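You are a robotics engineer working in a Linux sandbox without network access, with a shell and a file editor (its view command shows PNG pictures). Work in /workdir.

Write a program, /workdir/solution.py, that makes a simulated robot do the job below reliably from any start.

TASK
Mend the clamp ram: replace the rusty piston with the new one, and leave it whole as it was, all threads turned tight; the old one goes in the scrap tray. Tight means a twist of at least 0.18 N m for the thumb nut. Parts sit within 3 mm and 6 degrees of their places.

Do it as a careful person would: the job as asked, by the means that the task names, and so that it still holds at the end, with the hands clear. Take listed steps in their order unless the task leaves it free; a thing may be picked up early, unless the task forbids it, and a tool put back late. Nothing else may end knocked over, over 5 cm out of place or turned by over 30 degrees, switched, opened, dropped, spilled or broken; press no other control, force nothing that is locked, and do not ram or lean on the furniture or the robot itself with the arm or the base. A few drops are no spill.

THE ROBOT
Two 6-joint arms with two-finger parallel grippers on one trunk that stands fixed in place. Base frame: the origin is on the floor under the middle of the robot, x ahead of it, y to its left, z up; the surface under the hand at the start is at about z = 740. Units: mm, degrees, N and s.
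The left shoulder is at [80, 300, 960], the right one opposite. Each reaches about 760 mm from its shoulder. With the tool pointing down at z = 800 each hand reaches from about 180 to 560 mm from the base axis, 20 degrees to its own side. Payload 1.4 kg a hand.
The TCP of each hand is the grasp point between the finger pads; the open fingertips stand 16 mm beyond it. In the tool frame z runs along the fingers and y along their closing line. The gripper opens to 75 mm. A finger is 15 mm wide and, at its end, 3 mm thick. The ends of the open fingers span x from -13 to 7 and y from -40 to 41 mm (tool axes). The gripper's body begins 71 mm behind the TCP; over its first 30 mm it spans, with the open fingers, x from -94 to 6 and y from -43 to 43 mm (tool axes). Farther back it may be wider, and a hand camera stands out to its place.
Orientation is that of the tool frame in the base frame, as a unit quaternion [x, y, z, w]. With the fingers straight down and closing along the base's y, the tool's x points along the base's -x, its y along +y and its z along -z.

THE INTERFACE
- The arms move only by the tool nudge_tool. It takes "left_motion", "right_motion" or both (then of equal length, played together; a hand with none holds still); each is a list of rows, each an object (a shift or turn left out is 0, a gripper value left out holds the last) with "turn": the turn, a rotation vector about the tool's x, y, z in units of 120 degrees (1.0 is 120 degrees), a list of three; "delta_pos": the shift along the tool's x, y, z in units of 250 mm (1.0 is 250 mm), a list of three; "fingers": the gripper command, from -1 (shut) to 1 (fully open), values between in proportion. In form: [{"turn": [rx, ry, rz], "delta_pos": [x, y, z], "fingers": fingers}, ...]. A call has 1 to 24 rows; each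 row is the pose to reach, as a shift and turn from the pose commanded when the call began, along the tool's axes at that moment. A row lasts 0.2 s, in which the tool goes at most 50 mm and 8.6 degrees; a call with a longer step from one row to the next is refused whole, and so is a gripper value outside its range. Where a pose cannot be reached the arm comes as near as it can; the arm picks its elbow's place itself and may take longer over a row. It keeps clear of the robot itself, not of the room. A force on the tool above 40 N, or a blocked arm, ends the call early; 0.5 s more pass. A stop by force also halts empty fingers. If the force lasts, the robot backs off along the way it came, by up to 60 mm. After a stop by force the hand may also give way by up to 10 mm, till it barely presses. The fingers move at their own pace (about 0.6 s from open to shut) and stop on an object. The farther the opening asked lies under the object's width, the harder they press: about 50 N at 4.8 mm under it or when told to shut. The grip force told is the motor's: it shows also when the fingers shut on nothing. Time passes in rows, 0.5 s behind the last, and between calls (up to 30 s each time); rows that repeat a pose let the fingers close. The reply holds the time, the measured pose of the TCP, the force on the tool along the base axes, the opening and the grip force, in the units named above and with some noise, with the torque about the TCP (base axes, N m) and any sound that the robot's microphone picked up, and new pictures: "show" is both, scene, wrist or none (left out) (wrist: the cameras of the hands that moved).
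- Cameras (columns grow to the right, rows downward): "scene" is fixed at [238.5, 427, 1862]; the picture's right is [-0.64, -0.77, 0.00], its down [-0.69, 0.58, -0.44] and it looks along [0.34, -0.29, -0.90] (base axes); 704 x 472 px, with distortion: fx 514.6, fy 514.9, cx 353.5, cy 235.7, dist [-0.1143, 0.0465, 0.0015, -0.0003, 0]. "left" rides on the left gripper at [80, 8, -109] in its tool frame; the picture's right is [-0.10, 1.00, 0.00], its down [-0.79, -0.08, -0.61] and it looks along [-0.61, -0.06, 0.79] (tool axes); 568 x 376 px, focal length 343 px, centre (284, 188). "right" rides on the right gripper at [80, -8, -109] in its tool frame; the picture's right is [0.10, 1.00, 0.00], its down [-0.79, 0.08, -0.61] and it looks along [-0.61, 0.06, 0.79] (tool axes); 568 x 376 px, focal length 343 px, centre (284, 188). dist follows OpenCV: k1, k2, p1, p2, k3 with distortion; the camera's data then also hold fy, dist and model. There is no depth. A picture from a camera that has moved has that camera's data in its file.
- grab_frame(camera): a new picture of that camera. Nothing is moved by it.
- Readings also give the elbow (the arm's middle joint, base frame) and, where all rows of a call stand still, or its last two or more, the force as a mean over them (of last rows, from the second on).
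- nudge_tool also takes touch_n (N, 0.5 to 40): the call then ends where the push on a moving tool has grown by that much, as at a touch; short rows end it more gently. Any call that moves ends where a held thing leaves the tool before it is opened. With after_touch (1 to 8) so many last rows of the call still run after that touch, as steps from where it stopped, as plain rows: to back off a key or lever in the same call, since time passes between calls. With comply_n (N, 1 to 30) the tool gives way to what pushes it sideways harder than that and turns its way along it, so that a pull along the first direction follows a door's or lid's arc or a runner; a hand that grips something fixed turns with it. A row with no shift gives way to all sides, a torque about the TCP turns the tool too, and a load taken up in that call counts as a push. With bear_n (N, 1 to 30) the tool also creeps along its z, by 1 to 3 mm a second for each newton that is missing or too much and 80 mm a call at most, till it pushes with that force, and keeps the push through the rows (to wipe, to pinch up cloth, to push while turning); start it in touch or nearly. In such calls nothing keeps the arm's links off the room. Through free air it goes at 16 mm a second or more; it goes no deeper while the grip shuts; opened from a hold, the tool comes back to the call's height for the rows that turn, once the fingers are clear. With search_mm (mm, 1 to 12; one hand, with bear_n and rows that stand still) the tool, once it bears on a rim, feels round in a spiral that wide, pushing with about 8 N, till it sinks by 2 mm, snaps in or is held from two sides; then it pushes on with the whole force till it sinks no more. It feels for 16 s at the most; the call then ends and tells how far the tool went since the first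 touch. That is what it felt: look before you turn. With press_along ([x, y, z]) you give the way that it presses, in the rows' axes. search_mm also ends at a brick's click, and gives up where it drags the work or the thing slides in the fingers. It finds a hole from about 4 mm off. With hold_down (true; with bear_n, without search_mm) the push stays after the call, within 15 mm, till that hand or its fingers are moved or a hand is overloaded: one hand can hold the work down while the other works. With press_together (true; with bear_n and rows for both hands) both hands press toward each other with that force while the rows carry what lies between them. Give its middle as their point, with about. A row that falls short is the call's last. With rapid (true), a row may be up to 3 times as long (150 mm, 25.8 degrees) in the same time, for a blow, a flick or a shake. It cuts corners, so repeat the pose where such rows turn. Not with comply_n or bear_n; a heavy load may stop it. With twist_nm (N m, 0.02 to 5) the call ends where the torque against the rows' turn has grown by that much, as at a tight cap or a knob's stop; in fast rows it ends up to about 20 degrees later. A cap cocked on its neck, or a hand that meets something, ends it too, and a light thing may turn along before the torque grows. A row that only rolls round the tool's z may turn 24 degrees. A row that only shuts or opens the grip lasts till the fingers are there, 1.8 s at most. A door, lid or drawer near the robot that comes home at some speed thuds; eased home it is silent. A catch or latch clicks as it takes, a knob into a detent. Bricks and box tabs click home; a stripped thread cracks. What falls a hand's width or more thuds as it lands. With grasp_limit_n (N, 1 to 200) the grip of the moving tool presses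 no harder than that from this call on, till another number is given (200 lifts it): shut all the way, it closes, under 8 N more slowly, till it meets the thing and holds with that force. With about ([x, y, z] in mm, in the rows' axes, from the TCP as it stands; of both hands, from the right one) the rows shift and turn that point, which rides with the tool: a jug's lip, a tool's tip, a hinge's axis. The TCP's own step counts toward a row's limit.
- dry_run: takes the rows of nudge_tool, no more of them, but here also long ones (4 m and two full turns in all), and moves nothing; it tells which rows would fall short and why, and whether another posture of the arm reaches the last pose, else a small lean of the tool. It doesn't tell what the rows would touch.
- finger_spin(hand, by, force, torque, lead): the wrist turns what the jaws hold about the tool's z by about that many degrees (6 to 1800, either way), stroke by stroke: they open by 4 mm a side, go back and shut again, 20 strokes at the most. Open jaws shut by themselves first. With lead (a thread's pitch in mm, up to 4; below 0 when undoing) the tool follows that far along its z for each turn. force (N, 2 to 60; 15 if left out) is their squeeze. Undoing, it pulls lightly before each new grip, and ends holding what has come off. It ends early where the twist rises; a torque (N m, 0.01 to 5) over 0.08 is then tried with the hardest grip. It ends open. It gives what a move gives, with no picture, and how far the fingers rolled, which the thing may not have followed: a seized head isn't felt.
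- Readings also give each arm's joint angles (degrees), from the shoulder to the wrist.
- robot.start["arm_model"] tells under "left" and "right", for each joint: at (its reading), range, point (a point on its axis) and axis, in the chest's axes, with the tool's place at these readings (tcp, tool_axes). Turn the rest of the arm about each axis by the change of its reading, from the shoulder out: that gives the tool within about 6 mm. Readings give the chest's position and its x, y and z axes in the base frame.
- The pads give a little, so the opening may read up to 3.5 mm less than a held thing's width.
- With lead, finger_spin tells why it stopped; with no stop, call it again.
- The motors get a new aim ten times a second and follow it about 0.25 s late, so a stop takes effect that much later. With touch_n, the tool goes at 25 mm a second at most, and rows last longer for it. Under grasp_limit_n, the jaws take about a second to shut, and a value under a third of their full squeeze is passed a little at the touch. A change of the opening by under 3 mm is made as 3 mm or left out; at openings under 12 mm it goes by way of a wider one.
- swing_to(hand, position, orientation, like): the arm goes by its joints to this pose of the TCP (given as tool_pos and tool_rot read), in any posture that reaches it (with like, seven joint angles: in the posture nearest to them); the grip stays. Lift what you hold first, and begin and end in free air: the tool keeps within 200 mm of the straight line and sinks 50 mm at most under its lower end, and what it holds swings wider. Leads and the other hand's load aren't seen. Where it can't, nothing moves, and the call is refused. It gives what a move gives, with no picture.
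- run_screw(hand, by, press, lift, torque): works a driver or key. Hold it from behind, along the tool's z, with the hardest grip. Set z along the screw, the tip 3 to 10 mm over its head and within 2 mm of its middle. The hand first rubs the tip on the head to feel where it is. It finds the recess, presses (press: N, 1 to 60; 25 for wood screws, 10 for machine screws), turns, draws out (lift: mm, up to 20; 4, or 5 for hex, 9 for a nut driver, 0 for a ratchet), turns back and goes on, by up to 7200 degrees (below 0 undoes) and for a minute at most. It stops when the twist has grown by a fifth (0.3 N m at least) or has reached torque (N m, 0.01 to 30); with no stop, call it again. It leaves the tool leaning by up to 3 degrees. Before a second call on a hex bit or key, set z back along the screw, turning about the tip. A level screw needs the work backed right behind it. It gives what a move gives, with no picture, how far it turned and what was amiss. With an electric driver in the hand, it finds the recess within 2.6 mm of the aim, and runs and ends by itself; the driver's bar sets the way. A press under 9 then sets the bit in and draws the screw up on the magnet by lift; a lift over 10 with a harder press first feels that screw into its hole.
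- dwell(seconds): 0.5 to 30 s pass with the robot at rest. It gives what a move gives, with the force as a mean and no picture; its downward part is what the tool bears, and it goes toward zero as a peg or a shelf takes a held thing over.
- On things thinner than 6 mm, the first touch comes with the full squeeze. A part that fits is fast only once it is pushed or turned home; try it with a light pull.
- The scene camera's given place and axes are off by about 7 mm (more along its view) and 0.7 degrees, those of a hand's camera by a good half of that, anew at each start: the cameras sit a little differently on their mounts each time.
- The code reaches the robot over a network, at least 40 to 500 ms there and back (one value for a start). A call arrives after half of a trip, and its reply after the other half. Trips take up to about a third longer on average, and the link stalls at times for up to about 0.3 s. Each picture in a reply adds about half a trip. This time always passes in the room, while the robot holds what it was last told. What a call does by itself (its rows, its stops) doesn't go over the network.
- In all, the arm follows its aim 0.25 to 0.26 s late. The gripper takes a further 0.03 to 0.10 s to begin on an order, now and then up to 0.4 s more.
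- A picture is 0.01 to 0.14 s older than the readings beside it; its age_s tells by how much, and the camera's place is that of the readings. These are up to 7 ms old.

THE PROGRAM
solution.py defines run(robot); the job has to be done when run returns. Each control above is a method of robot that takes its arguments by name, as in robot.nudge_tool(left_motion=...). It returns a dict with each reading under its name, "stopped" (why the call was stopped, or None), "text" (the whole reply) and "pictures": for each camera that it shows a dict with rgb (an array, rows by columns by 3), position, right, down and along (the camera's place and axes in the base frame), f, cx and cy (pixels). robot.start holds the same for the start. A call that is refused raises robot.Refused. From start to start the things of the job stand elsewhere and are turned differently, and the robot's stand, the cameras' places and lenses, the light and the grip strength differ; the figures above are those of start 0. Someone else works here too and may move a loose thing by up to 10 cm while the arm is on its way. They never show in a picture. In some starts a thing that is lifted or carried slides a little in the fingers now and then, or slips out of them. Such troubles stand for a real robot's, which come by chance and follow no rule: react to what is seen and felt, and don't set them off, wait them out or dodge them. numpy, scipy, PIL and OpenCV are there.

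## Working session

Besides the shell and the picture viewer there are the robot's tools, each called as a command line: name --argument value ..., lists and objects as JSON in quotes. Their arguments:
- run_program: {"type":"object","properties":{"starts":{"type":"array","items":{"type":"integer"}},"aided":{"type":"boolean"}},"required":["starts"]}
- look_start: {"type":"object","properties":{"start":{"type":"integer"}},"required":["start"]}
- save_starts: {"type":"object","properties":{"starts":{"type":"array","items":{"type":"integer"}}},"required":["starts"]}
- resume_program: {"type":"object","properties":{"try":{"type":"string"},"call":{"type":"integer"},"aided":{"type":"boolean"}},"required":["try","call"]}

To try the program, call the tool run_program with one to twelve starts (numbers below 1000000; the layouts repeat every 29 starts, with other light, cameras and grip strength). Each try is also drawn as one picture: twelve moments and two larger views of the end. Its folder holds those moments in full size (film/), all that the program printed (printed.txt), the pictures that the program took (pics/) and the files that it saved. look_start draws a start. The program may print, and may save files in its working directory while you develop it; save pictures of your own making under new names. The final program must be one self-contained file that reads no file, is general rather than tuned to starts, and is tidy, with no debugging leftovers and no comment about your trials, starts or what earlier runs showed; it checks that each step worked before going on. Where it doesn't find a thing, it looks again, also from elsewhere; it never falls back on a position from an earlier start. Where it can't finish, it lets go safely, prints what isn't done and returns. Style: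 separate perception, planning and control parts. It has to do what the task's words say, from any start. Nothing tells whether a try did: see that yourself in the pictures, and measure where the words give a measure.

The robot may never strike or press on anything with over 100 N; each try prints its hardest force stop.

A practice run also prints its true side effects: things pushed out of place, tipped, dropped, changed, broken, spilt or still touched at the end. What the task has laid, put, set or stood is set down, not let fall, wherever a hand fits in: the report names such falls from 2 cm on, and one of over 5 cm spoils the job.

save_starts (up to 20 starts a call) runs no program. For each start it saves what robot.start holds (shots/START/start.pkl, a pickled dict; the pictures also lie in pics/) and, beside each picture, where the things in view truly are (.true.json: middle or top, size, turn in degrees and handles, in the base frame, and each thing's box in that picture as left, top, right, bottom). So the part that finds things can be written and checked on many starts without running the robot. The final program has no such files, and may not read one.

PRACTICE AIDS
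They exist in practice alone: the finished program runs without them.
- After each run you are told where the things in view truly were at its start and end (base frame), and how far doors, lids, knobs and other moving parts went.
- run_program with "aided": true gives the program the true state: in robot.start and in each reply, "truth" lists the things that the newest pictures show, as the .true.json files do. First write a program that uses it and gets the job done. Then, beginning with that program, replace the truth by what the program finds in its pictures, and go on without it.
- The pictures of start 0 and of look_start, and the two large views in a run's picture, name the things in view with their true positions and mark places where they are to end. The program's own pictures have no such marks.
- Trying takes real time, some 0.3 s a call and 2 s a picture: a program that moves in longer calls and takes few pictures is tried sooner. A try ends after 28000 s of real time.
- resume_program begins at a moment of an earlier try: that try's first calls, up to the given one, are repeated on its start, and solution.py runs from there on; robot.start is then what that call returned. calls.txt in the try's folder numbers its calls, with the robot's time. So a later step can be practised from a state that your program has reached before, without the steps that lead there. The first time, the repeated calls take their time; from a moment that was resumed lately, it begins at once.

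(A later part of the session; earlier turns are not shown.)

```bash
cd /workdir/dev; cat c_see.py
```

```text
# ======================================================================================================
# Perception
# ======================================================================================================

VIVID = ("blue", "red", "brass", "yellow", "rust")
ALIKE = {"blue": ["blue"], "red": ["red", "rust"], "rust": ["red", "rust", "brass"],
         "brass": ["brass", "yellow"], "yellow": ["brass"]}


def likeness(rgb, colour):
    """How well pixels match a named colour, from 0 to 1."""
    r, g, b = rgb[..., 0], rgb[..., 1], rgb[..., 2]
    total = r + g + b + 20
    if colour == "blue":
        return ramp((b - r) / total, 0.06, 0.12)
    if colour == "red":
        return ramp((r - g) / total, 0.2, 0.3)
    if colour == "rust":
        return ramp((r - 1.5 * g + 0.5 * b) / total, 0.025, 0.08)
    if colour == "steel":
        return 1 - likeness(rgb, "rust")
    if colour == "yellow":
        return ramp((g - b) / total, 0.14, 0.2)
    glare = ramp(np.minimum(r, g), 215, 240)
    return np.maximum(ramp((g - b) / total, 0.08, 0.15) * ramp((r - b) / total, 0.1, 0.2), glare)


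class Picture:
    """One camera picture, brightened if it is dim. `hidden` marks the pixels that the hand itself covers."""

    def __init__(self, data):
        gain = np.clip(155 / (np.percentile(data["rgb"][..., 1], 70) + 1), 1, 1.5)
        self.image = cv2.GaussianBlur(np.float32(gain * data["rgb"]), (0, 0), 0.7)
        self.focal, self.middle = data["f"], np.array([data["cx"], data["cy"]]) - 0.5
        axes = Rotation.from_matrix(np.c_[data["right"], data["down"], data["along"]]).as_matrix()
        self.told_pose = pose(axes, data["position"])
        self.lens, self.hidden = data.get("dist"), np.zeros(self.image.shape[:2], np.uint8)
        self.camera, self.q, self.sighted = None, None, 0

    def pixels(self, points):
        flat = points[..., :2] / np.maximum(points[..., 2:], 1)
        if self.lens is not None:
            square = np.minimum((flat ** 2).sum(-1, keepdims=True), 1.5)
            flat = flat * (1 + self.lens[0] * square + self.lens[1] * square ** 2)
        return self.focal * flat + self.middle

    def rays(self, pixels):
        return np.c_[(pixels - self.middle) / self.focal, np.ones(len(pixels))]

    def sample(self, pixels, image=None):
        return cv2.remap(self.image if image is None else image, pixels[..., 0].astype(np.float32),
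                         pixels[..., 1].astype(np.float32), cv2.INTER_LINEAR, borderMode=cv2.BORDER_REPLICATE)

    def shows(self, pixels, border=4):
        height, width = self.hidden.shape
        inside = ((pixels > border) & (pixels < [width - 1 - border, height - 1 - border])).all(1)
        inside[inside] = self.hidden[pixels[inside, 1].astype(int), pixels[inside, 0].astype(int)] == 0
        return inside

    def hide_hand(self, mount, opening):
        view = inverse(mount)
        for side in (1, -1):
            outline = np.vstack([[[6, 26, -75]], FINGER, [[-80, 2, -70], [6, 2, -75]]]) + [0, opening / 2, 0]
            cv2.fillPoly(self.hidden, [np.int32(np.round(self.pixels(apply(view, outline * [1, side, 1]))))], 1)
        body = [[8, -90, -57], [8, 90, -57], [8, 90, -90], [8, -90, -90]]
        cv2.fillPoly(self.hidden, [np.int32(self.pixels(apply(view, body)))], 1)
        self.hidden = cv2.dilate(self.hidden, cv2.getStructuringElement(cv2.MORPH_ELLIPSE, (9, 9)))


def cast(bodies, rays):
    """Depth and face (three numbers a solid, -1 for none) that rays meet. Bodies: (solids, pose in the camera)."""
    depth, face, number = np.full(len(rays), np.inf), np.full(len(rays), -1), 0
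    for solids, T in bodies:
        origin, local = inverse(T)[:3, 3], rays @ T[:3, :3]
        for solid in solids:
            d, f = solid.entry(origin, local)
            nearer = d < depth
            depth[nearer], face[nearer] = d[nearer], 3 * number + f[nearer]
            number += 1
    return depth, face


def colours_of(bodies, faces):
    return np.array([solid.colour for solids, _ in bodies for solid in solids] + ["none"])[faces // 3]


def normals(picture, points, tangents):
    along = picture.pixels(points + 0.1 * tangents) - picture.pixels(points)
    size = np.linalg.norm(along, axis=1) + 1e-9
    return np.c_[-along[:, 1], along[:, 0]] / size[:, None], size > 0.02 * picture.focal / points[:, 2]


def visible_edges(picture, targets, others, gap):
    """The targets' edge points in view: place, normal in the picture, and the colours on either side."""
    points, tangents, owners, number = [], [], [], 0
    for solids, T in targets:
        for solid in solids:
            if not solid.blind:
                p, t = solid.edges(inverse(T)[:3, 3], gap)
                points.append(apply(T, p))
                tangents.append(t @ T[:3, :3].T)
                owners.append(np.full(len(p), number))
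            number += 1
    points, tangents, owners = np.vstack(points), np.vstack(tangents), np.concatenate(owners)
    keep = points[:, 2] > 30
    keep[keep] = picture.shows(picture.pixels(points[keep]))
    points, owners = points[keep], owners[keep]
    normal, usable = normals(picture, points, tangents[keep])
    probes = np.vstack([picture.pixels(points) + step * normal for step in (0, -0.4, 0.4, -2.2, 2.2)])
    depth, face = (a.reshape(5, -1) for a in cast(targets + others, picture.rays(probes)))
    keep = (usable & (depth[0] > points[:, 2] - 0.7) & (face[1] != face[2]) & (face[1] == face[3])
            & (face[2] == face[4]) & ((face[1] // 3 == owners) | (face[2] // 3 == owners)))
    return points[keep], normal[keep], colours_of(targets + others, face[1:3, keep])


def seek_edges(picture, pixels, normal, colours, reach):
    """Offset along each normal to the likeliest edge within `reach` pixels, and how much it is trusted."""
    steps = np.arange(-reach - 2.5, reach + 2.6, 0.5)
    line = pixels[:, None] + steps[None, :, None] * normal[:, None]
    aside = np.c_[normal[:, 1], -normal[:, 0]][:, None]
    profile = (picture.sample(line - aside) + picture.sample(line) + picture.sample(line + aside)) / 3
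    slope = np.linalg.norm(profile[:, 2:] - profile[:, :-2], axis=2)
    before, after, steps = profile[:, 1:-9], profile[:, 9:-1], steps[5:-5]
    left, peak, right = slope[:, 3:-5], slope[:, 4:-4], slope[:, 5:-3]
    darker = np.diff(np.isin(colours, ("finger", "hole")).astype(int), axis=0).T
    trust = np.where(darker, ramp(darker * (before.sum(2) - after.sum(2)), 10, 40), 1.0)
    for colour in VIVID:
        first, second = (colours == colour)[..., None] & (darker == 0)
        if first.any() or second.any():
            a, b = likeness(before, colour), likeness(after, colour)
            trust *= np.where(first, a, 1 - 0.8 * a * second) * np.where(second, b, 1 - 0.8 * b * first)
    merit = np.minimum(peak, 25) ** 0.7 * trust * np.exp(-0.5 * (steps / reach) ** 2)
    merit *= (peak >= left) & (peak > right) & (peak > 4)
    best = np.arange(len(pixels)), merit.argmax(1)
    offset = steps[best[1]] + 0.25 * (left - right)[best] / np.minimum((left - 2 * peak + right)[best], -1e-6)
    weight = (merit[best] > 0) * trust[best] * ramp(peak[best], 3, 14)
    return np.where(weight > 0, offset, 0), weight


class Fit:
    """Result of an edge fit: the correction (in the camera's frame), and how much of the outline supports it.

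    An edge between faces of one colour may be too faint to see, so its absence counts little against the `share`.
    """

    def __init__(self, correction, found, share, covariance):
        self.correction, self.found, self.share, self.covariance = correction, found, share, covariance
        self.merit, self.good = found * self.share ** 2, self.share > (0.5 if found < 150 else 0.42) and found > 15


def fit_edges(picture, edges_at, frame, sigma, reaches, start=None):
    """Move edges onto the picture's. `edges_at(correction)` lists them; `sigma` is the leeway along `frame`'s axes."""
    x = np.zeros(6) if start is None else np.array(start, float)
    prior = np.linalg.inv(sigma if np.ndim(sigma) == 2 else np.diag(np.square(sigma)))
    found, share, information = 0, 0.0, prior
    for reach in reaches:
        now = frame @ twist_pose(x)
        points, normal, colours = edges_at(now @ inverse(frame))
        if len(points) < 8:
            found, share = 0, 0.0
            break
        offset, weight = seek_edges(picture, picture.pixels(points), normal, colours, reach)
        depth = points[:, 2:]
        gradient = np.c_[normal, -(normal * points[:, :2] / depth).sum(1)] * picture.focal / depth
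        J = np.c_[gradient @ frame[:3, :3], np.radians(np.cross(points - now[:3, 3], gradient)) @ frame[:3, :3]]
        step = np.zeros(6)
        for scale in (0.6, 0.5, 0.35, 0.25, 0.25, 0.25):
            miss = offset - J @ step
            w = weight / (1 + (miss / max(scale * reach, 0.7)) ** 2) ** 2 * min(1.0, (3 / reach) ** 2)
            information = J.T @ (J * w[:, None]) + prior
            step = np.linalg.solve(information, J.T @ (w * offset) - prior @ x)
        x = np.r_[x[:3] + step[:3], turn_vector(turn(step[3:]) @ turn(x[3:]))]
        met = (np.abs(offset - J @ step) < np.maximum(0.9, 0.5 * picture.focal / depth[:, 0])) & (weight > 0.2)
        faint = (colours[0] == colours[1]) & (weight <= 0.2)
        found, share = int(met.sum()), met.sum() / (len(points) - 0.7 * faint.sum())
    return Fit(frame @ twist_pose(x) @ inverse(frame), found, share, np.linalg.inv(information))


def fit_bodies(picture, targets, others, frame, sigma, reaches=(8, 5, 3, 2, 2), start=None, gap=2.5):
    """Fit the targets as one rigid group; the others only hide them."""
    def edges_at(correction):
        return visible_edges(picture, [(solids, correction @ T) for solids, T in targets], others, gap)
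    return fit_edges(picture, edges_at, frame, sigma, reaches, start)


def colour_shift(picture, targets, others, reach):
    """The shift in the picture (pixels) at which the targets' colours match it best."""
    cell = 4
    height, width = np.array(picture.hidden.shape) // cell
    u, v = np.meshgrid(np.arange(width) * cell + 1.5, np.arange(height) * cell + 1.5)
    _, face = cast(targets + others, picture.rays(np.c_[u.ravel(), v.ravel()]))
    face[face // 3 >= sum(len(solids) for solids, _ in targets)] = -1
    colours = colours_of(targets, face).reshape(u.shape)
    small = cv2.resize(picture.image, (width, height), interpolation=cv2.INTER_AREA)
    shown = 1 - cv2.resize(picture.hidden, (width, height), interpolation=cv2.INTER_NEAREST)
    pad = reach // cell
    merit = -1e-3 * np.hypot(*np.mgrid[-pad:pad + 1, -pad:pad + 1])
    for colour, worth in (("blue", 1), ("red", 3), ("brass", 1), ("yellow", 1)):
        if (colours == colour).sum() > 3:
            seen = np.pad((likeness(small, colour) - 0.4) * shown, pad).astype(np.float32)
            merit += worth * cv2.matchTemplate(seen, (colours == colour).astype(np.float32), cv2.TM_CCORR)
    row, column = np.unravel_index(merit.argmax(), merit.shape)
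    return np.array([column - pad, row - pad]) * float(cell)


def candidates(picture, bodies, region, yaws=(0,), cell=3.0):
    """Where upright bodies may stand, by the colours of their tops: (score, pose), the best first.

    `region` gives the corners (low x, low y, high x, high y) and the level of the ground to be searched.
    """
    x, y = np.meshgrid(np.arange(region[0], region[2], cell), np.arange(region[1], region[3], cell))
    view, scores, count = inverse(picture.camera), np.zeros((len(yaws),) + x.shape, np.float32), 0
    for solid, T in ((solid, T) for solids, T in bodies for solid in solids):
        if solid.colour not in VIVID or solid.blind:
            continue
        top = solid.centre[2] + solid.half[2]
        pixels = picture.pixels(apply(view, np.dstack([x, y, np.full(x.shape, region[4] + T[2, 3] + top)])))
        seen = picture.sample(pixels, likeness(picture.image, solid.colour).astype(np.float32))
        seen *= picture.shows(pixels.reshape(-1, 2), 0).reshape(x.shape)
        steps = int((length(solid.half[:2]) + length(apply(T, solid.centre)[:2]) + 35) / cell)
        u, v = np.meshgrid(*[np.arange(-steps, steps + 1) * cell] * 2)
        for score, yaw in zip(scores, yaws):
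            points = apply(inverse(pose(turn([0, 0, yaw])) @ T), np.c_[u.ravel(), v.ravel(), 0 * u.ravel()])
            points[:, 2] = top
            distance = solid.distance(points).reshape(u.shape)
            inside, around = distance < 0.1, (distance > 15) & (distance < 35)
            score += cv2.filter2D(seen, -1, inside / inside.sum() - around / around.sum())
        count += 1
    best = scores.max(0) / count
    peaks = np.argwhere((best == cv2.dilate(best, np.ones((15, 15)))) & (best > 0.08))
    found = [(best[i, j], pose(turn([0, 0, yaws[scores[:, i, j].argmax()]]), (x[i, j], y[i, j], region[4])))
             for i, j in peaks]
    return sorted(found, key=lambda candidate: -candidate[0])[:5]


def likely_places(pictures, bodies):
    """Where in the base frame upright bodies may stand, by pictures from uncalibrated cameras; the likeliest first."""
    found = []
    for picture in pictures:
        picture.camera = picture.told_pose
        found += candidates(picture, bodies, (150, -600, 660, 600, BOARD_LEVEL), range(-90, 90, 10), 4)
        dbg('cands', [(round(float(s), 2), T[:2, 3].round().tolist(), round(heading_of(T))) for s, T in candidates(picture, bodies, (150, -600, 660, 600, BOARD_LEVEL), range(-90, 90, 10), 4)[:2]])  # DBG
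    return [T for _, T in sorted(found, key=lambda candidate: -candidate[0])]


def colour_share(picture, points, bodies, colours):
    """The share of these ground points, as far as they are in view, that show one of the colours; else None."""
    points = apply(inverse(picture.camera), points)
    pixels = picture.pixels(points)
    shown = picture.shows(pixels) & (cast(in_view(picture, bodies), picture.rays(pixels))[0] > points[:, 2])
    if shown.sum() < len(points) / 5:
        return None
    rgb = picture.sample(pixels[shown][None])[0]
    return float((np.max([likeness(rgb, colour) for colour in colours], axis=0) > 0.6).mean())


def find_mount(picture, mount, opening):
    """Where the camera really sits on the hand, from the outline of the fingers. Returns it with the fit."""
    t = np.array([0.15, 0.38, 0.62, 0.85])[:, None]
    line = np.vstack([a + (b - a) * t for a, b in zip(FINGER, FINGER[1:])]) + [0, opening / 2, 0]
    along = np.repeat(np.diff(FINGER, axis=0), len(t), axis=0)
    points = np.vstack([line, line * [1, -1, 1]])
    tangents = np.vstack([along, -along * [1, -1, 1]])
    tangents /= np.linalg.norm(tangents, axis=1)[:, None]
    view = inverse(mount)

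    shape = np.zeros(picture.hidden.shape, np.float32)
    for half in np.split(picture.pixels(apply(view, points)), 2):
        cv2.fillPoly(shape, [np.int32(half)], 1)
    shape -= cv2.GaussianBlur(shape, (0, 0), 5)
    shape[int(picture.middle[1]) + 80:] = 0
    darkness = np.pad(-np.log(picture.image.mean(2) + 10), 36, mode="edge")
    merit = cv2.matchTemplate(darkness, shape - shape.mean(), cv2.TM_CCORR)
    row, column = np.unravel_index(merit.argmax(), merit.shape)
    start = np.r_[column - 36, row - 36, 0, 0, 0, 0] * view[2, 3] / picture.focal

    def edges_at(correction):
        T = correction @ view
        p = apply(T, points)
        keep = picture.shows(picture.pixels(p)) & (picture.pixels(p)[:, 1] < picture.middle[1] + 110)
        return p[keep], normals(picture, p, tangents @ T[:3, :3].T)[0][keep], np.full((2, keep.sum()), "finger")
    fit = fit_edges(picture, edges_at, np.eye(4), [12, 12, 12, 0.9, 0.9, 0.9], (12, 8, 6, 4, 3, 2, 2), start)
    return inverse(fit.correction @ view), fit


def in_view(picture, bodies):
    view = inverse(picture.camera)
    return [(solids, view @ T) for solids, T in bodies]


def finger_bodies(tool, opening):
    """The fingers of a hand as solids, to hide what lies behind them from another camera."""
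    return [([block(half_x, 4 + half_x / 4, top - 20, top, "dark", (7 - half_x, side * (opening / 2 + 3 + half_x / 4)))
              for side in (1, -1) for half_x, top in ((13, 17), (22, -3), (31, -23), (40, -43))], tool)]


def prospect(picture, shift, ram, carried):
    """How many points of the ram's outline the camera would see after a shift, past what its hand carries."""
    targets = in_view(picture, [(solids, shifted(T, -shift)) for solids, T in ram])
    return len(visible_edges(picture, targets, in_view(picture, carried), 2.5)[0])


def fit_camera(picture, ram, others, mount, roughly):
    """Correct the picture's camera pose by the ram's outline. Returns the fit, or None where it is not seen."""
    def attempts():
        if not roughly:
            yield [4, 4, 4, 1, 1, 1], (8, 5, 3, 2, 2), np.zeros(3)
        shift = colour_shift(picture, targets, others, 100 if roughly else 40) * depth / picture.focal
        yield [20, 20, 20, 4, 4, 4] if roughly else [8, 8, 8, 2, 2, 2], (14, 10, 7, 5, 3, 2, 2), np.r_[shift, 0]
        for shift in ((4, 0, 0), (-4, 0, 0), (0, 4, 0), (0, -4, 0)):
            yield [4, 4, 4, 1, 1, 1], (12, 8, 5, 3, 2, 2), np.array(shift)

    view, targets, others = inverse(picture.camera), in_view(picture, ram), in_view(picture, others)
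    frame, points = pose(view[:3, :3], inverse(mount)[:3, 3]), visible_edges(picture, targets, others, 2.5)[0]
    if len(points) < 90:
        return None
    depth, best = np.median(points[:, 2]), None
    for sigma, reaches, shift in attempts():
        fit = fit_bodies(picture, targets, others, frame, sigma, reaches, np.r_[frame[:3, :3].T @ shift, 0, 0, 0])
        best = fit if best is None or fit.merit > best.merit else best
        if best.share > 0.6:
            break
    dbg_fit('ram', picture, best, targets)  # DBG
    if best.share < 0.43 or best.found < 55:
        return None
    picture.camera = picture.camera @ inverse(best.correction)
    return best


def fit_part(picture, part, guess, others, frame, sigma, reaches=(8, 5, 3, 2, 2)):
    """A part's pose near a guess, and the fit. `sigma` is its leeway along the axes of `frame`."""
    target = in_view(picture, [(part.solids, guess)])
    fit = fit_bodies(picture, target, in_view(picture, others), inverse(picture.camera) @ frame, sigma, reaches,
                     gap=1.5 if part.radius < 30 else 2.5)
    dbg_fit(part.name, picture, fit, target)  # DBG
    return picture.camera @ fit.correction @ target[0][1], fit


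def fit_nearby(picture, part, guess, others, tries=5):
    """The pose of a part that rests on level ground as guessed and near the guess, and the fit."""
    def fit_from(start):
        frame = pose(p=apply(start, part.mark.centre))
        found, fit = fit_part(picture, part, start, others, frame, [10, 10, 2, 0.7, 0.7, 10], (12, 8, 5, 3, 2, 2))
        fits.append((moved(start, difference(found, start) * [1, 1, 1, 0, 0, 1]), fit))
        return max(fits, key=lambda pair: pair[1].merit)

    fits = []
    for shift in ((0, 0), (0, -9), (0, 9), (8, 0), (-8, 0))[:tries]:
        best = fit_from(shifted(guess, picture.camera[:3, :2] @ shift * [1, 1, 0]))
        if best[1].share > 0.9:
            return best
    if tries > 1 and 20 < tilt_of(guess) < 160:
        pivot = pose(p=apply(best[0], part.mark.centre))
        for start in [pivot @ pose(turn([0, 0, yaw])) @ inverse(pivot) @ best[0] for yaw in (-9, -4, 4, 9)]:
            best = fit_from(start)
    return best


def colour_match(picture, part, T, others):
    """How well the picture has the part's colours where the part, so placed, would show them; 0 if it is hidden."""
    bodies = in_view(picture, [(part.solids, T)] + others)
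    outline = picture.pixels(apply(bodies[0][1], part.outline))
    pixels = np.dstack(np.meshgrid(*np.linspace(outline.min(0), outline.max(0), 60).T)).reshape(-1, 2)
    face = cast(bodies, picture.rays(pixels))[1]
    colours = np.where(picture.shows(pixels) & (face < 3 * len(part.solids)), colours_of(bodies, face), "none")
    rgb = picture.sample(pixels[None])[0]
    matches = {colour: likeness(rgb[colours == colour], colour).mean()
               for colour in (part.mark.colour, "steel") if (colours == colour).sum() > 30}
    return min(matches.values()) if part.mark.colour in matches else 0.0


def greyed(picture, bodies, colours):
    """A copy of the picture in which the bodies have lost these colours."""
    height, width = picture.hidden.shape
    u, v = np.meshgrid(np.arange(1.5, width, 4), np.arange(1.5, height, 4))
    face = cast(in_view(picture, bodies), picture.rays(np.c_[u.ravel(), v.ravel()]))[1]
    mask = cv2.dilate(np.uint8(np.isin(colours_of(bodies, face), colours).reshape(u.shape)), np.ones((5, 5)))
    result = copy.copy(picture)
    result.image = np.where(cv2.resize(mask, (width, height))[..., None], np.float32(100), picture.image)
    return result


def fit_propped(picture, part, guess, others):
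    """The pose of a part that lies about as guessed but is propped up by something, and the fit."""
    centre, fits = apply(guess, part.mark.centre), []
    nearer = (picture.camera[:3, 3] - centre) / (picture.camera[2, 3] - centre[2])
    for tilt, axis in itertools.product((10, 22), guess[:3, :2].T.tolist() + (-guess[:3, :2].T).tolist()):
        frame = pose(p=centre + nearer * part.radius * np.radians(tilt) / 2)
        start = frame @ pose(turn(tilt * np.array(axis))) @ shifted(guess, -centre)
        fits.append(fit_part(picture, part, start, others, frame, [9, 9, 5, 9, 9, 9], (14, 10, 7, 5, 3, 2, 2)))
    return max(fits, key=lambda pair: pair[1].merit)


def postures_at(picture, part, spot, others):
    """Fits of a part whose widest piece shows at `spot`, on whatever is there and in each way it can lie."""
    eye, fits = picture.camera[:3, 3], []
    ray = apply(spot, part.mark.centre) - eye
    depth, face = cast(in_view(picture, others), (ray @ picture.camera[:3, :3])[None])
    levels = [max(eye[2] + depth[0] * ray[2], 0)] if face[0] >= 0 and face[0] % 3 == 2 else []
    outside = (np.abs(spot[:2, 3] - BOARD.centre[:2]) - BOARD.half[:2]).max()
    for tilt, level in itertools.product(part.tilts, [0] * int(outside < 20) + [TABLE] * int(outside > -10) + levels):
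        rough = []
        for yaw in range(0, 360, 24) if tilt % 180 else (heading_of(spot),):
            guess = shifted(part.resting(tilt, yaw), level * UP)
            guess[:2, 3] += (eye + ray * (apply(guess, part.mark.centre) - eye)[2] / ray[2])[:2]
            if gap_to(apply(guess, part.outline), others) > -6 or not tilt:
                rough.append(fit_nearby(picture, part, guess, others, 1))
        for guess, _ in sorted(rough, key=lambda pair: -pair[1].merit)[:2]:
            fits.append(fit_nearby(picture, part, guess, others))
        if any(fit.share > (0.75 if part.height > 100 else 0.9) and fit.found > part.least_seen for _, fit in fits):
            break
    return fits


def search(picture, part, others):
    """Look all over the board, and on what stands on it, for a part lying in any way: its pose, or None."""
    rest, options = greyed(picture, others, ALIKE[part.mark.colour]), []
    yaws = (0,) if part.is_round else range(0, 180, 15)
    for score, spot in candidates(rest, [([part.mark], np.eye(4))], (-160, -520, 280, 520, 0), yaws)[:3]:
        dbg('cand', score, spot[:3, 3])  # DBG
        fits = postures_at(picture, part, spot, others)
        guess, best = max(fits, key=lambda pair: pair[1].merit)
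        if best.share < 0.68 and part.grips:
            propped = fit_propped(picture, part, guess, others)
            if propped[1].share > 0.65 and propped[1].merit > 1.5 * best.merit:
                fits.append(propped)
        for found, fit in fits:
            match = colour_match(rest, part, found, others)
            dbg('   option', tilt_of(found), found[:3, 3], heading_of(found), fit.share, fit.found, match)  # DBG
            if fit.good and fit.found > part.least_seen and match > 0.35:
                options.append((fit.merit * match * (1.15 if tilt_of(found) < 1 else 1), fit.share, found))
        if any(share > 0.65 for _, share, _ in options):
            break
    return max(options, key=lambda option: option[0])[2] if options else None


def fit_level(picture, part, expected, others):
    """How far above its seat a part on the ram is, likeliest as `expected`; None where it is not there."""
    guesses = [shifted(part.seat, level * UP) for level in (expected, *np.arange(0, part.guided + 3, 4))]
    fits = [fit_part(picture, part, guess, others, guess, [1, 1, 3, 1, 1, 1], (5, 3, 2, 2)) for guess in guesses]
    found, fit = max(fits, key=lambda pair: pair[1].merit * (1.15 if pair is fits[0] else 1))
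    return max(found[2, 3] - part.seat[2, 3], 0) if fit.good else None


SLIDES = [(shift, swing) for shift in (0, 8) for swing in (-48, -32, -16, 0, 16, 32, 48)]


def fit_held(picture, part, tool, hold, doubt, others):
    """A held part's pose as its own hand's camera shows it, and the fit. It may have slid or swung in the fingers."""
    frame = tool @ pose(p=PINCH)
    best = fit_part(picture, part, tool @ hold, others, frame, doubt + np.diag([0.5, 0.3, 0.5, 0.2, 0.4, 0.2]) ** 2)
    for slides, enough in ((((0, 0), (6, 0), (0, 8), (0, -8)), 0.62), (SLIDES, 0.5)):
        for shift, swing in slides if best[1].share < enough else ():
            guess = frame @ twist_pose([0, 0, shift, 0, swing, 0]) @ inverse(frame) @ tool @ hold
            other = fit_part(picture, part, guess, others, frame, [4, 0.7, 4, 1, 6, 1], (12, 8, 5, 3, 2, 2))
            if other[1].found > part.least_seen and other[1].merit > 1.6 * best[1].merit + 3:
                best = other
    return best


def fit_watched(picture, part, guess, others):
    """A held part's pose as a camera shows it from the side, or None. Its distance is left as guessed."""
    frame = pose(picture.camera[:3, :3], guess[:3, 3])
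    fits = [fit_part(picture, part, shifted(guess, height * UP), others, frame, [2.5, 3, 0.3, 0.2, 0.2, 0.8])
            for height in (0, -4, 4)]
    found, fit = max(fits, key=lambda pair: pair[1].merit)
    return found if fit.share > 0.55 and fit.found > 50 else None
```

```bash
cd /workdir/dev; cat d_plan.py
```

```text
# ======================================================================================================
# Planning
# ======================================================================================================

JOINTS = [0, 1, 3, 4, 5, 6]
JERK = np.array([0.07, 0.1, 0.17, 0.17, 0.15, 0.15])
SAFE_LEVEL = PISTON_HEIGHT + 20


class Kinematics:
    """The arm as its motors read it, in the base frame."""

    def __init__(self, start, hand):
        model, chest = start["arm_model"][hand], pose(np.array(start["chest axes"]).T, start["chest position"])
        self.rest = np.array(model["at"])[JOINTS]
        self.stops = np.array(model["range"])[JOINTS].T
        self.low, self.high = self.stops[0] + [2, 2, 26, 2, 2, 2], self.stops[1] - 1.5
        self.points = apply(chest, np.array(model["point"])[JOINTS])
        axes = np.array(model["axis"])[JOINTS] @ chest[:3, :3].T
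        self.axes = axes / np.linalg.norm(axes, axis=1)[:, None]
        self.tool = chest @ pose(Rotation.from_matrix(np.array(model["tool_axes"]).T).as_matrix(), model["tcp"])

    def chain(self, q):
        """Tool pose, and its change (mm and degrees) for each degree of each joint."""
        R, p, points, axes = np.eye(3), np.zeros(3), np.empty((6, 3)), np.empty((6, 3))
        for i in range(6):
            points[i], axes[i] = R @ self.points[i] + p, R @ self.axes[i]
            R = R @ turn(self.axes[i] * (q[i] - self.rest[i]))
            p = points[i] - R @ self.points[i]
        T = pose(R, p) @ self.tool
        return T, np.vstack([np.radians(np.cross(axes, T[:3, 3] - points)).T, axes.T])

    def forward(self, q):
        return self.chain(q)[0]

    def refine(self, q, T, trust=1.0):
        """The joint angles that agree best with readings of them and of the tool's pose."""
        now, J = self.chain(q)
        return q + np.linalg.solve(J.T @ J + trust * np.eye(6), J.T @ difference(T, now))

    def guess(self, T):
        """Joint angles of the usual elbow-up posture, roughly."""
        reach = T[:3, 3] - 200 * T[:3, 2] - 44 * T[:3, 0] - self.points[0]
        bearing = np.degrees(np.arctan2(reach[1], reach[0]))
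        q = self.rest.copy()
        q[0] = bearing * self.axes[0, 2]
        q[5] = np.clip(wrap(heading_of(T[:, 1:]) - 90 - bearing) * self.axes[5, 2], -110, 110)
        return q

    def solve(self, T, q=None, offsets=0.0):
        """Joint readings for a tool pose, and their margin to the limits (below 0: out of reach; the tool then leans).

        A joint meets its stop by its true angle, so the `offsets` of the readings narrow the limits, with some to spare.
        """
        low, high = self.low + np.maximum(-1.45 * offsets, 0), self.high - np.maximum(1.45 * offsets, 0)
        q, weight, last = np.clip(self.guess(T) if q is None else q, low, high), np.repeat([1, 0.7], 3), np.inf
        for _ in range(40):
            now, J = self.chain(q + offsets)
            error, J = difference(T, now) * weight, J * weight[:, None]
            if length(error) < 0.005 or abs(last - length(error)) < 0.001:
                break
            last = length(error)
            for _ in range(3):
                step = np.linalg.solve(J.T @ J + 0.004 * np.eye(6), J.T @ error)
                stuck = (q <= low) & (step < 0) | (q >= high) & (step > 0)
                if not stuck.any():
                    break
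                J[:, stuck] = 0
            q = np.clip(q + step * min(1, 25 / (np.abs(step).max() + 1e-9)), low, high)
        return q, (np.minimum(q - low, high - q).min() if length(error) < 0.1 else -length(error))


class Calibration:
    """The arm as it truly stands in the ram's frame, kept by a Kalman filter over sightings of the ram.

    Its state: the joints' offsets, the base's pose, the joints' play, the hand's offset, and an error of the last
    sighting's surroundings that fades with distance. `slack` tells on which side of its play each joint lies.
    """

    LOCAL = np.array([0.65, 0.65, 0.65, 0.2, 0.2, 0.2])
    SIGMA = np.r_[2, 2, 2, 3, 3, 3, 30, 30, 15, 1, 1, 5, np.full(6, 0.05), 1.5, 1, 1.5, 0.6, 0.6, 0.3, LOCAL]

    def __init__(self, kinematics, base):
        self.kinematics, self.nominal, self.slack = kinematics, base, np.zeros(6)
        self.x = np.r_[np.zeros(12), 0.12, 0.04, 0.02, 0.05, 0.06, 0.06, np.zeros(12)]
        self.covariance, self.seen_at, self.sightings = np.diag(self.SIGMA ** 2), base, 0

    @property
    def base(self):
        return twist_pose(self.x[6:12]) @ self.nominal

    def follow(self, q, path):
        """Take in that the motors went from `q` through these postures."""
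        for step in np.diff([q] + list(path), axis=0):
            self.slack = np.clip(self.slack + step / 0.12, -1, 1)

    def jolt(self, size=0.7):
        """Allow for the ram having shifted by about so many millimetres."""
        self.covariance[[6, 7, 11], [6, 7, 11]] += (size * np.array([1, 1, 0.7])) ** 2

    def nearness(self, T):
        apart = difference(T, self.seen_at)
        return np.exp(-(length(apart[:3]) / 150) ** 2 - (length(apart[3:]) / 60) ** 2)

    def plain(self, q, x):
        tool = self.kinematics.forward(q + x[:6] - x[12:18] * self.slack)
        return twist_pose(x[6:12]) @ self.nominal @ tool @ twist_pose(x[18:24])

    def forward(self, q):
        T = self.plain(q, self.x)
        return moved(T, self.x[24:] * self.nearness(T))

    def add(self, q, tool, covariance):
        """Take in that the tool was seen at `tool` while the joints read `q`.

        What is far beyond the expected miss is put down in halves to the surroundings and to the sighting itself.
        """
        keep = np.r_[np.ones(24), np.full(6, 0.9 * self.nearness(tool))]
        prior = self.x = self.x * keep
        P = self.covariance * np.outer(keep, keep) + np.diag((1 - keep ** 2) * self.SIGMA ** 2)
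        noise = covariance + np.diag((self.LOCAL / 5) ** 2)
        for round_ in range(3):
            now = moved(self.plain(q, self.x), self.x[24:])
            H = np.array([difference(moved(self.plain(q, x), x[24:]), now) for x in self.x + np.eye(30) / 100]).T * 100
            miss = difference(tool, now) + H @ (self.x - prior)
            if round_ == 0 and self.sightings > 3:
                size = miss @ np.linalg.solve(H @ P @ H.T + noise, miss)
                excess = np.outer(miss, miss) * (1 / 20 - 1 / max(size, 20))
                P[24:, 24:], noise = P[24:, 24:] + excess / 2, noise + excess / 2
            gain = P @ H.T @ np.linalg.inv(H @ P @ H.T + noise)
            self.x = prior + gain @ miss
        self.covariance, self.seen_at, self.sightings = P - gain @ H @ P, tool, self.sightings + 1

    def solve(self, T, q=None):
        """Joint readings that put the tool at T, and their margin to the limits (below 0: out of reach)."""
        goal = inverse(self.base) @ moved(T, -self.x[24:] * self.nearness(T)) @ inverse(twist_pose(self.x[18:24]))
        return self.kinematics.solve(goal, q, self.x[:6] - self.x[12:18] * self.slack)


@functools.lru_cache(None)
def hand_points(opening):
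    """Points on the hand's surface, in the tool frame."""
    points = []
    for z in np.r_[np.arange(16, -33, -4), -40, -48, -56, -64]:
        back = np.interp(z, np.r_[-70, FINGER[:8:-1, 2]], np.r_[-80, FINGER[:8:-1, 0]])
        thickness = np.interp(z, FINGER[:8, 2], FINGER[:8, 1])
        for x in np.linspace(back, 6, int((6 - back) / (5 if z > -33 else 12)) + 2):
            points += [(x, side * (opening / 2 + y), z) for side in (1, -1) for y in (0, thickness)]
    for low, high in (((-94, -55, -101), (6, 55, -71)), ((-80, -35, -240), (-8, 35, -101)),
                      ((52, -32, -136), (106, 32, -90)), ((6, -15, -150), (52, 15, -115))):
        grid = np.meshgrid(*[np.linspace(a, b, int((b - a) / 22) + 2) for a, b in zip(low, high)])
        points += list(np.stack(grid, -1).reshape(-1, 3))
    return np.array(points, float)


def clearance(points, bodies):
    """Least distance of points from the table, the board and the bodies."""
    return min(points[:, 2].min() - TABLE, BOARD.distance(points).min(), gap_to(points, bodies))


def holds(part, lean, grip_height, pinch=PINCH):
    """The ways to hold a part with the fingers leaning so far from its axis: its poses in the tool frame."""
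    return [inverse(pose(R, grip_height * UP - R @ pinch))
            for R in (hand_axes(heading, lean) for heading in ((90,) if part.is_round else (90, -90)))]


def room_for(part):
    return min(FULL_OPENING, part.width + 22)


def best_stance(model, part, hold, place, rise, bodies, any_turn=False, step=15):
    """The easiest tool pose that has a held part at `place` and can lift it by `rise`: (cost, pose), or None."""
    options = []
    for spin in range(0, 360, step) if part.is_round or any_turn else (0,):
        tool = place @ pose(turn([0, 0, spin])) @ inverse(hold)
        if tool[2, 2] > 0 or part.is_round and abs(tool[2, 1]) > 0.06 + abs(hold[1, 2]):
            continue
        if any_turn and gap_to(apply(tool @ hold, part.outline), bodies) < 14:
            continue
        q, margin = model.solve(tool)
        if margin > 1:
            margin = min(margin, model.solve(shifted(tool, (rise + part.sag) * UP), q)[1])
        if margin > 1:
            options.append((12 / min(margin + 1, 12) + abs(q[5]) / 90 + abs(q[4] - 90) / 60, tool))
    best = None
    for cost, tool in sorted(options, key=lambda option: option[0]):
        if best is not None and best[0] < cost + 1:
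            break
        points = apply(tool, hand_points(room_for(part)))
        gap = min(clearance(points + height * UP, bodies) for height in (0, 20, 45))
        body = clearance(points[hand_points(room_for(part))[:, 2] < -35], bodies)
        cost += 8 / min(gap, 8) + 3 * (1 - min(body, 30) / 30) if gap > 1.5 and body > 8 else np.inf
        if cost < (np.inf if best is None else best[0]):
            best = cost, tool
    return best


def best_grasp(models, scene, part, goal=None, rise=0.0):
    """Hand, hold and tool pose to take an upright part with, such that it can also be put at `goal`; or None."""
    bodies, best = scene.bodies(but=part), None
    for lean in (0, 8, 16, 24, 32, 40, 50, 60):
        if best is not None and best[0] < 5 + lean / 8:
            break
        for (hand, model), hold in itertools.product(models.items(), holds(part, lean, part.grips[0])):
            take = best_stance(model, part, hold, part.pose, part.guided * part.seated + 25, bodies)
            put = take and (best_stance(model, part, hold, goal, rise, bodies) if goal is not None else take)
            if put and (best is None or take[0] + put[0] + lean / 8 < best[0]):
                best = take[0] + put[0] + lean / 8, hand, hold, take[1]
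    return best and best[1:]


def righting_grasp(models, scene, part):
    """Hand, hold and tool pose to take a fallen part with, the fingers as nearly along its axis as they can be."""
    bodies = scene.bodies(but=part)
    for gain, shallow in itertools.product((38, 30, 22, 14, 6, -4, -14), (0, 2.5, 5)):
        options = []
        for (hand, model), sign in itertools.product(models.items(), (1, -1)):
            pinch = PINCH + shallow * np.array([0.5, 0, 1])
            hold = holds(part, sign * (tilt_of(part.pose) - gain), part.grips[1], pinch)[0]
            take = best_stance(model, part, hold, part.pose, 50, bodies, step=5)
            if take:
                options.append((take[0], hand, hold, take[1]))
        if options:
            return min(options, key=lambda option: option[0])[1:]
    return None


def parking_places(model, scene, part, hold, toward):
    """Free spots on the board for a held part, upright or else as nearly so as it can be: its poses, the best first."""
    taken, shoulder = scene.bodies(but=part), apply(model.base, model.kinematics.points[0])
    x, y = np.meshgrid(*[np.arange(-half + 40, half - 39, 20) for half in BOARD.half[:2]])
    spots = np.c_[x.ravel(), y.ravel(), 0 * x.ravel()] + BOARD.centre * [1, 1, 0]
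    room, inside = np.full(len(spots), np.inf), (BOARD.half - np.abs(spots - BOARD.centre))[:, :2].min(1)
    for solids, T in taken:
        for solid in solids:
            local = apply(inverse(T), spots) * [1, 1, 0] + solid.centre * UP
            room = np.minimum(room, solid.distance(local) - min(0.3 * (solid.centre[2] + solid.half[2]), 25))
    for spot in scene.bad_spots:
        room = np.minimum(room, np.linalg.norm((spots - spot)[:, :2], axis=1) - 30)
    reach = np.linalg.norm((spots - shoulder)[:, :2], axis=1)
    cost = (2 * np.maximum(0, 35 + part.radius - room) + 0.7 * np.maximum(0, 80 - inside)
            + np.maximum(0, np.abs(reach - 320) - 50) / 3 + np.hypot(*spots.T[:2]) / 8 - spots[:, :2] @ toward / 1000)
    order = [i for i in np.argsort(cost) if room[i] > part.mark.half[0] + 12 and reach[i] < 600]
    along = -hold[2, :3]
    for tilt in np.arange(0, np.degrees(np.arccos(along[2])) + 1, 8):
        rest = pose(turn(tilt * np.cross(along, UP) / (length(along[:2]) + 1e-9)))
        rest[2, 3] -= apply(rest, part.outline)[:, 2].min()
        upright_hold = hold @ inverse(rest)
        overhang = max(0, 2 - apply(inverse(upright_hold), hand_points(room_for(part)))[:, 2].min())
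        if overhang < 8:
            for i in order[::2]:
                stance = best_stance(model, part, upright_hold, pose(p=spots[i] + overhang * UP), 60, taken, True)
                if stance:
                    yield stance[1] @ hold


def best_strokes(models, scene, nut):
    """Hand and tool poses for the longest stroke round a nut, anticlockwise; or None."""
    bodies, best = scene.bodies(but=nut), None
    for lean in (16, 8, 0, 24):
        hold = holds(nut, lean, nut.grips[0])[0]
        for hand, model in models.items():
            run, last = [], None
            for spin in range(0, 720, 10):
                if spin < 360:
                    tool = nut.seat @ pose(turn([0, 0, spin])) @ inverse(hold)
                    q, margin = model.solve(shifted(tool, (THREAD_LENGTH + 2) * UP))
                    usable = margin > 1.5 and clearance(apply(tool, hand_points(nut.width + 11)), bodies) > 2
                    run.append((usable, q, tool))
            count = 0
            for i in range(72):
                usable, q, tool = run[i % 36]
                count = (count + 1 if last is not None and np.abs(q - last).max() < 30 else 1) if usable else 0
                last = q
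                merit = count - lean / 6
                if count > 4 and (best is None or merit > best[0]):
                    tools = [run[k % 36][2] for k in range(i + 1 - count, i + 1)]
                    merit -= 5 * (model.solve(shifted(tools[count // 2], 40 * UP))[1] < 1)
                    best = (merit, hand, tools) if best is None or merit > best[0] else best
    return best and best[1:]


def looking(axes, target, distance):
    """The tool pose with these axes whose camera has `target` just under the fingertips, that far away."""
    return pose(axes, target - axes @ (np.array([80, 0, -109]) + distance * np.array([-0.5, 0, 0.866])))


def viewpoint(model, target, distance, swing, bodies):
    """A safe tool pose from which the camera looks at `target`, about so far off and so far round; or None."""
    away = target[:2] - apply(model.base, model.kinematics.points[0])[:2]
    bearing = np.degrees(np.arctan2(away[1], away[0]))
    for share, lean, extra in itertools.product((1, 0.6, 0), (0, 10, 20, -10, 30, -20, 40, 50), (0, 40, 90)):
        tool = looking(hand_axes(bearing + share * swing, lean), target, distance + extra)
        points = apply(tool, hand_points(75))
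        if points[:, 2].min() > SAFE_LEVEL - 10 and clearance(points, bodies) > 20 and model.solve(tool)[1] > 3:
            return tool
    return None


def sideline(model, target, side, other):
    """A tool pose from which the camera sees `target` from its arm's side, clear of the `other` hand's points."""
    for distance, swing, lean in itertools.product((370, 410, 450, 500), (90, 75, 60), (25, 35, 45)):
        tool = looking(hand_axes(heading_of(model.base) - side * swing, lean), target, distance)
        points = apply(tool, hand_points(75))
        if points[:, 2].min() > SAFE_LEVEL and cdist(points, other).min() > 55 and model.solve(tool)[1] > 3:
            return tool
    return None


def side_steps(model, tool):
    """Shifts that the hand can make from a pose, a little upward and without turning."""
    shifts = [turn([0, 0, bearing]) @ [size, 0, 15] for size in (60, 110, 160) for bearing in range(0, 360, 30)]
    return [shift for shift in shifts if model.solve(shifted(tool, shift))[1] > 1]


def straight(model, q, goal):
    """Postures on the straight way from a posture to a tool pose."""
    start, path = model.forward(q), []
    way = difference(goal, start)
    count = int(max(length(way[:3]) / 12, length(way[3:]) / 5)) + 1
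    for i in range(1, count + 1):
        q = model.solve(moved(start, way * i / count), q)[0]
        path.append(q)
    return path


def gentlest_step(J, miss):
    """A joint step that takes up a small miss with few joints, since each joint that moves does so with a jerk."""
    options = []
    for used in itertools.product((0, 1), repeat=6):
        A = J * used
        step = np.linalg.solve(A.T @ A + 0.02 * np.eye(6), A.T @ miss)
        options.append((length(miss - A @ step) ** 2 + length(A * JERK) ** 2 if any(used) else np.inf, step))
    return min(options, key=lambda option: option[0])[1]


def wiggle(model, q, goal, centre, radius, swing):
    """Postures that carry a held part once round a small circle and swing it about its upright, back to `goal`."""
    path = []
    for t in np.linspace(0, 1, 13)[1:]:
        size, angle = min(1, 6 * t, 8 * (1 - t)), 2 * np.pi * 1.25 * t + 5 * radius
        x = size * np.array([radius * np.cos(angle), radius * np.sin(angle), 0, 0, 0, swing * np.sin(4 * np.pi * t)])
        q = model.solve(moved(pose(p=centre), x) @ pose(p=-centre) @ goal, q)[0]
        path.append(q)
    return path


def route(model, q, goal, points, bodies):
    """Postures that lead up, across at a safe height, and down to `goal`; or None. `points` outline hand and load."""
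    start, end = model.forward(q), model.solve(goal)[0]
    for level in np.arange(SAFE_LEVEL, SAFE_LEVEL + 161, 20):
        up, down = (straight(model, posture, shifted(T, UP * max(0, level - apply(T, points)[:, 2].min())))
                    for posture, T in ((q, start), (end, goal)))
        count = int(np.abs(down[-1] - up[-1]).max() / 3) + 2
        across = list(np.linspace(up[-1], down[-1], count)[1:])
        outlines = (apply(model.forward(posture), points) for posture in across[::2])
        if all(p[:, 2].min() > SAFE_LEVEL - 8 and clearance(p, bodies) > 14 for p in outlines):
            return up + across + down[-2::-1] + [end]
    return None
```

```bash
cd /workdir/dev; cat e_arm.py
```

```text
# ======================================================================================================
# Control
# ======================================================================================================


class Setback(Exception):
    """A step did not work; the job looks again and goes on from what it finds."""


class Arm:
    """One arm, moved in the ram's frame.

    The joints are soft and have friction. So the posture commanded (`aim`) leads the one wanted (`want`) by their
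    `sag`, and by DRAG to the `side` on which each last moved. A part is pressed by wanting it beyond what it touches.
    """

    DRAG = np.array([0.2, 0.5, 0.25, 0.25, 0.25, 0.2])

    def __init__(self, robot, hand):
        self.robot, self.hand = robot, hand
        self.kinematics = Kinematics(robot.start, hand)
        self.model = Calibration(self.kinematics, pose(p=-BOARD_LEVEL * UP))
        self.mount, self.part, self.hold, self.doubt, self.limit = MOUNT[hand], None, None, None, FULL_SQUEEZE
        self.idle_twists = [0.05]
        self.take(robot.start)
        self.aim, self.want, self.side, self.sag = self.q, self.q, np.zeros(6), np.zeros(6)
        self.restart()

    def take(self, reply):
        """Keep the readings of a reply."""
        name, self.reply = self.hand + "_", reply
        read = pose(Rotation.from_quat(reply[name + "tool_rot"]).as_matrix(), reply[name + "tool_pos"])
        self.q = self.kinematics.refine(np.array(reply[name + "joint angles"])[JOINTS], read)
        self.opening, self.squeeze = reply[name + "grip_width"], reply[name + "grip_force"]
        self.force = self.model.base[:3, :3] @ reply[name + "contact_force"]
        self.torque = self.model.base[:3, :3] @ reply[name + "torque"]

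    @property
    def tool(self):
        return self.model.forward(self.q)

    @property
    def load(self):
        """Where the held part is."""
        return self.tool @ self.hold

    @property
    def level(self):
        """How high the held part is over its seat."""
        return self.load[2, 3] - self.part.seat[2, 3]

    @property
    def barely_holds(self):
        """Whether the held part has slid out to the very tips of the fingers."""
        return apply(inverse(self.hold), PINCH)[2] > max(self.part.grips[0] + 5, self.part.height - 5)

    @property
    def lag(self):
        """How far the tool is from where it is wanted."""
        return difference(self.tool, self.model.forward(self.want))

    def aim_for(self, q):
        return np.clip(q + self.DRAG * self.side + self.sag, *self.kinematics.stops)

    def restart(self):
        """Command the present posture outright, which ends any push and any doubt about what is commanded."""
        self.want, self.side = self.q, np.zeros(6)
        self.aim = self.aim_for(self.q)
        T = self.kinematics.forward(self.aim)
        try:
            self.take(self.robot.swing_to(hand=self.hand, position=T[:3, 3].tolist(),
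                                          orientation=Rotation.from_matrix(T[:3, :3]).as_quat().tolist(),
                                          like=np.insert(self.aim, 2, 0).tolist()))
        except self.robot.Refused as refusal:  # DBG
            dbg('REFUSED', refusal)  # DBG
        except self.robot.Refused:
            pass
        dbg_call(self, 'restart', {}, None, 0)  # DBG
        self.accept()

    def send(self, aims, opening=None, **options):
        """Command joint postures, a row each."""
        start, rows = inverse(self.kinematics.forward(self.aim)), []
        for aim in aims:
            step = start @ self.kinematics.forward(aim)
            rows.append({"turn": (turn_vector(step[:3, :3]) / 120).tolist(), "delta_pos": (step[:3, 3] / 250).tolist()})
            if opening is not None:
                rows[-1]["fingers"] = float(np.clip(2 * opening / FULL_OPENING - 1, -1, 1))
        try:
            self.take(self.robot.nudge_tool(**{self.hand + "_motion": rows}, **options))
            stop = self.reply["stopped"] or next((key for key in self.reply if "out of reach" in key), None)
        except self.robot.Refused as refusal:
            stop = str(refusal)
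        self.aim = aims[-1]
        dbg_call(self, 'nudge', options, opening, len(rows))  # DBG
        left_tool = "left the tool" in (stop or "")
        if stop:
            self.restart()
        if self.part and (self.opening < 4 or left_tool):
            part, self.part = self.part, None
            part.pose = self.load
            part.lose()
            raise Setback(f"the {part.name} slipped out of the fingers")
        if stop and not left_tool:
            raise Setback(f"the {self.hand} arm was stopped ({stop})")

    def play(self, postures, opening=None, free=True, **options):
        """Take the joints through these postures, a row each. A `free` move is not meant to touch anything."""
        for first in range(0, len(postures), 24):
            aims, before = [], self.q
            for q in postures[first:first + 24]:
                self.side = self.side + (np.sign(q - self.want) - self.side) * ramp(np.abs(q - self.want), 0.01, 0.1)
                self.want = q
                aims.append(self.aim_for(q))
            self.send(aims, opening, **options)
            self.model.follow(before, np.array(postures[first:first + 24]) + self.q - self.want)
            if free and length(self.lag[:3]) > 28:
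                raise Setback(f"the {self.hand} hand met something")
        if free:
            self.accept()

    def accept(self):
        """Take the present posture as the one that was meant, and put what is left over down to sag."""
        self.side = np.clip(self.side + np.clip((self.want - self.q) / 2, -0.1, 0.1) / self.DRAG, -1.5, 1.5)
        self.want, self.sag = self.q, np.clip(self.aim - self.q - self.DRAG * self.side, -2.5, 2.5)
        dbg('         sag', self.sag)  # DBG

    def relax(self):
        """Take back the push on what the tool touches."""
        self.want = self.q
        self.send(np.linspace(self.aim, self.aim_for(self.q), 3)[1:])

    def spaced(self, path, pace, ease=3, sweep=6.0):
        """Postures along a path, at most `pace` mm and `sweep` degrees a row, and slowing over `ease` rows."""
        path = np.array([self.want] + list(path))
        poses = [self.kinematics.forward(q) for q in path]
        steps = [difference(b, a) for a, b in zip(poses, poses[1:])]
        cost = np.array([max(length(s[:3]) / pace, length(s[3:]) / sweep, np.abs(d).max() / (sweep + 1), 1e-3)
                         for s, d in zip(steps, np.diff(path, axis=0))])
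        marks = np.r_[0, np.cumsum(cost)]
        count = int(np.ceil(marks[-1])) + (1 + ease // 2 if marks[-1] > 1.5 else 0)
        speeds = np.minimum(1, np.minimum(np.arange(1, count + 1) / 3, np.arange(count, 0, -1) / ease))
        at = np.cumsum(speeds) / speeds.sum() * marks[-1]
        return list(np.array([np.interp(at, marks, joint) for joint in path.T]).T)

    def go(self, goal, opening=None, pace=20, free=True):
        """Move the tool straight to a pose."""
        self.play(self.spaced(straight(self.model, self.want, goal), pace), opening, free)

    def rise(self, height, pace=10, free=True):
        self.go(shifted(self.model.forward(self.want), height * UP), pace=pace, free=free)

    def steer(self, place, height, pace):
        """Want the held part `height` above `place`, making up for how far it has drifted off that upright."""
        goal = moved(self.model.forward(self.want) @ self.hold, 0.8 * difference(place, self.load))
        goal[2, 3] = place[2, 3] + height
        self.go(goal @ inverse(self.hold), pace=pace, free=False)

    def grip(self, opening, squeeze=FULL_SQUEEZE):
        options = {} if squeeze == self.limit else {"grasp_limit_n": squeeze}
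        self.limit = squeeze
        self.play([self.want] * (2 if squeeze == FULL_SQUEEZE else 6), opening, free=False, **options)

    def check_grip(self, part):
        if not 0.7 * part.width < self.opening < part.width + 3:
            part.lose()
            raise Setback(f"the fingers missed the {part.name}")

    def tool_for(self, place):
        """The tool pose that has the held part at `place`; a round part keeps its present turn."""
        return pose(nearest_axes(place, self.load[:3, :3], self.part.is_round), place[:3, 3]) @ inverse(self.hold)

    def wiggle(self, radius, swing):
        goal = self.model.forward(self.want)
        self.play(wiggle(self.model, self.want, goal, self.load[:3, 3], radius, swing), free=False)

    def sweep(self, tools, level, opening):
        """Open or shut the fingers, then turn the hand quickly through the tool poses, raised by `level`."""
        path = [self.want]
        for tool in tools:
            path.append(self.model.solve(shifted(tool, level * UP), path[-1])[0])
        self.play([path[1]] * 2 + path[3:-1:2] + [path[-1]] * (1 + (opening == 0)), opening, free=False, rapid=True)
        if opening:
            if length(self.lag[:3]) > 9:
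                raise Setback("the fingers met something")
            self.accept()

    def settle(self, goal, point, slack, tries=6):
        """Work the joints through their friction till the tool's `point` is where `goal` has it.

        `slack` is what may be left sideways, in height, in tilt and in heading.
        """
        at, weight, pushed = pose(p=point), 1 / np.array(slack)[[0, 0, 1, 2, 2, 3]], np.zeros(3)
        goal = self.model.forward(self.model.solve(goal, self.want)[0])
        for attempt in range(tries + 1):
            miss = difference(goal @ at, self.tool @ at)
            dbg('      settle', miss)  # DBG
            pushed += miss[:3] * (attempt > 0)
            if attempt > 1 and length(pushed) > 26 and length(miss[:3]) > 6:
                raise Setback(f"the {self.hand} hand met something")
            miss *= weight
            if attempt == tries or max(length(miss[:2]), abs(miss[2]), length(miss[3:5]), abs(miss[5])) < 1:
                return
            J = np.array([difference(self.model.forward(q) @ at, self.tool @ at) for q in self.q + np.eye(6)]).T
            self.play(self.spaced([self.want + gentlest_step(J * weight[:, None], miss)], 10))

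    def picture(self):
        picture = Picture(self.robot.grab_frame(camera=self.hand)["pictures"][self.hand])
        self.q = picture.q = self.kinematics.refine(self.q, picture.told_pose @ inverse(MOUNT[self.hand]), 0.001)
        picture.hide_hand(self.mount, self.opening)
        picture.camera = self.tool @ self.mount
        dbg_picture(self, picture)  # DBG
        return picture
```

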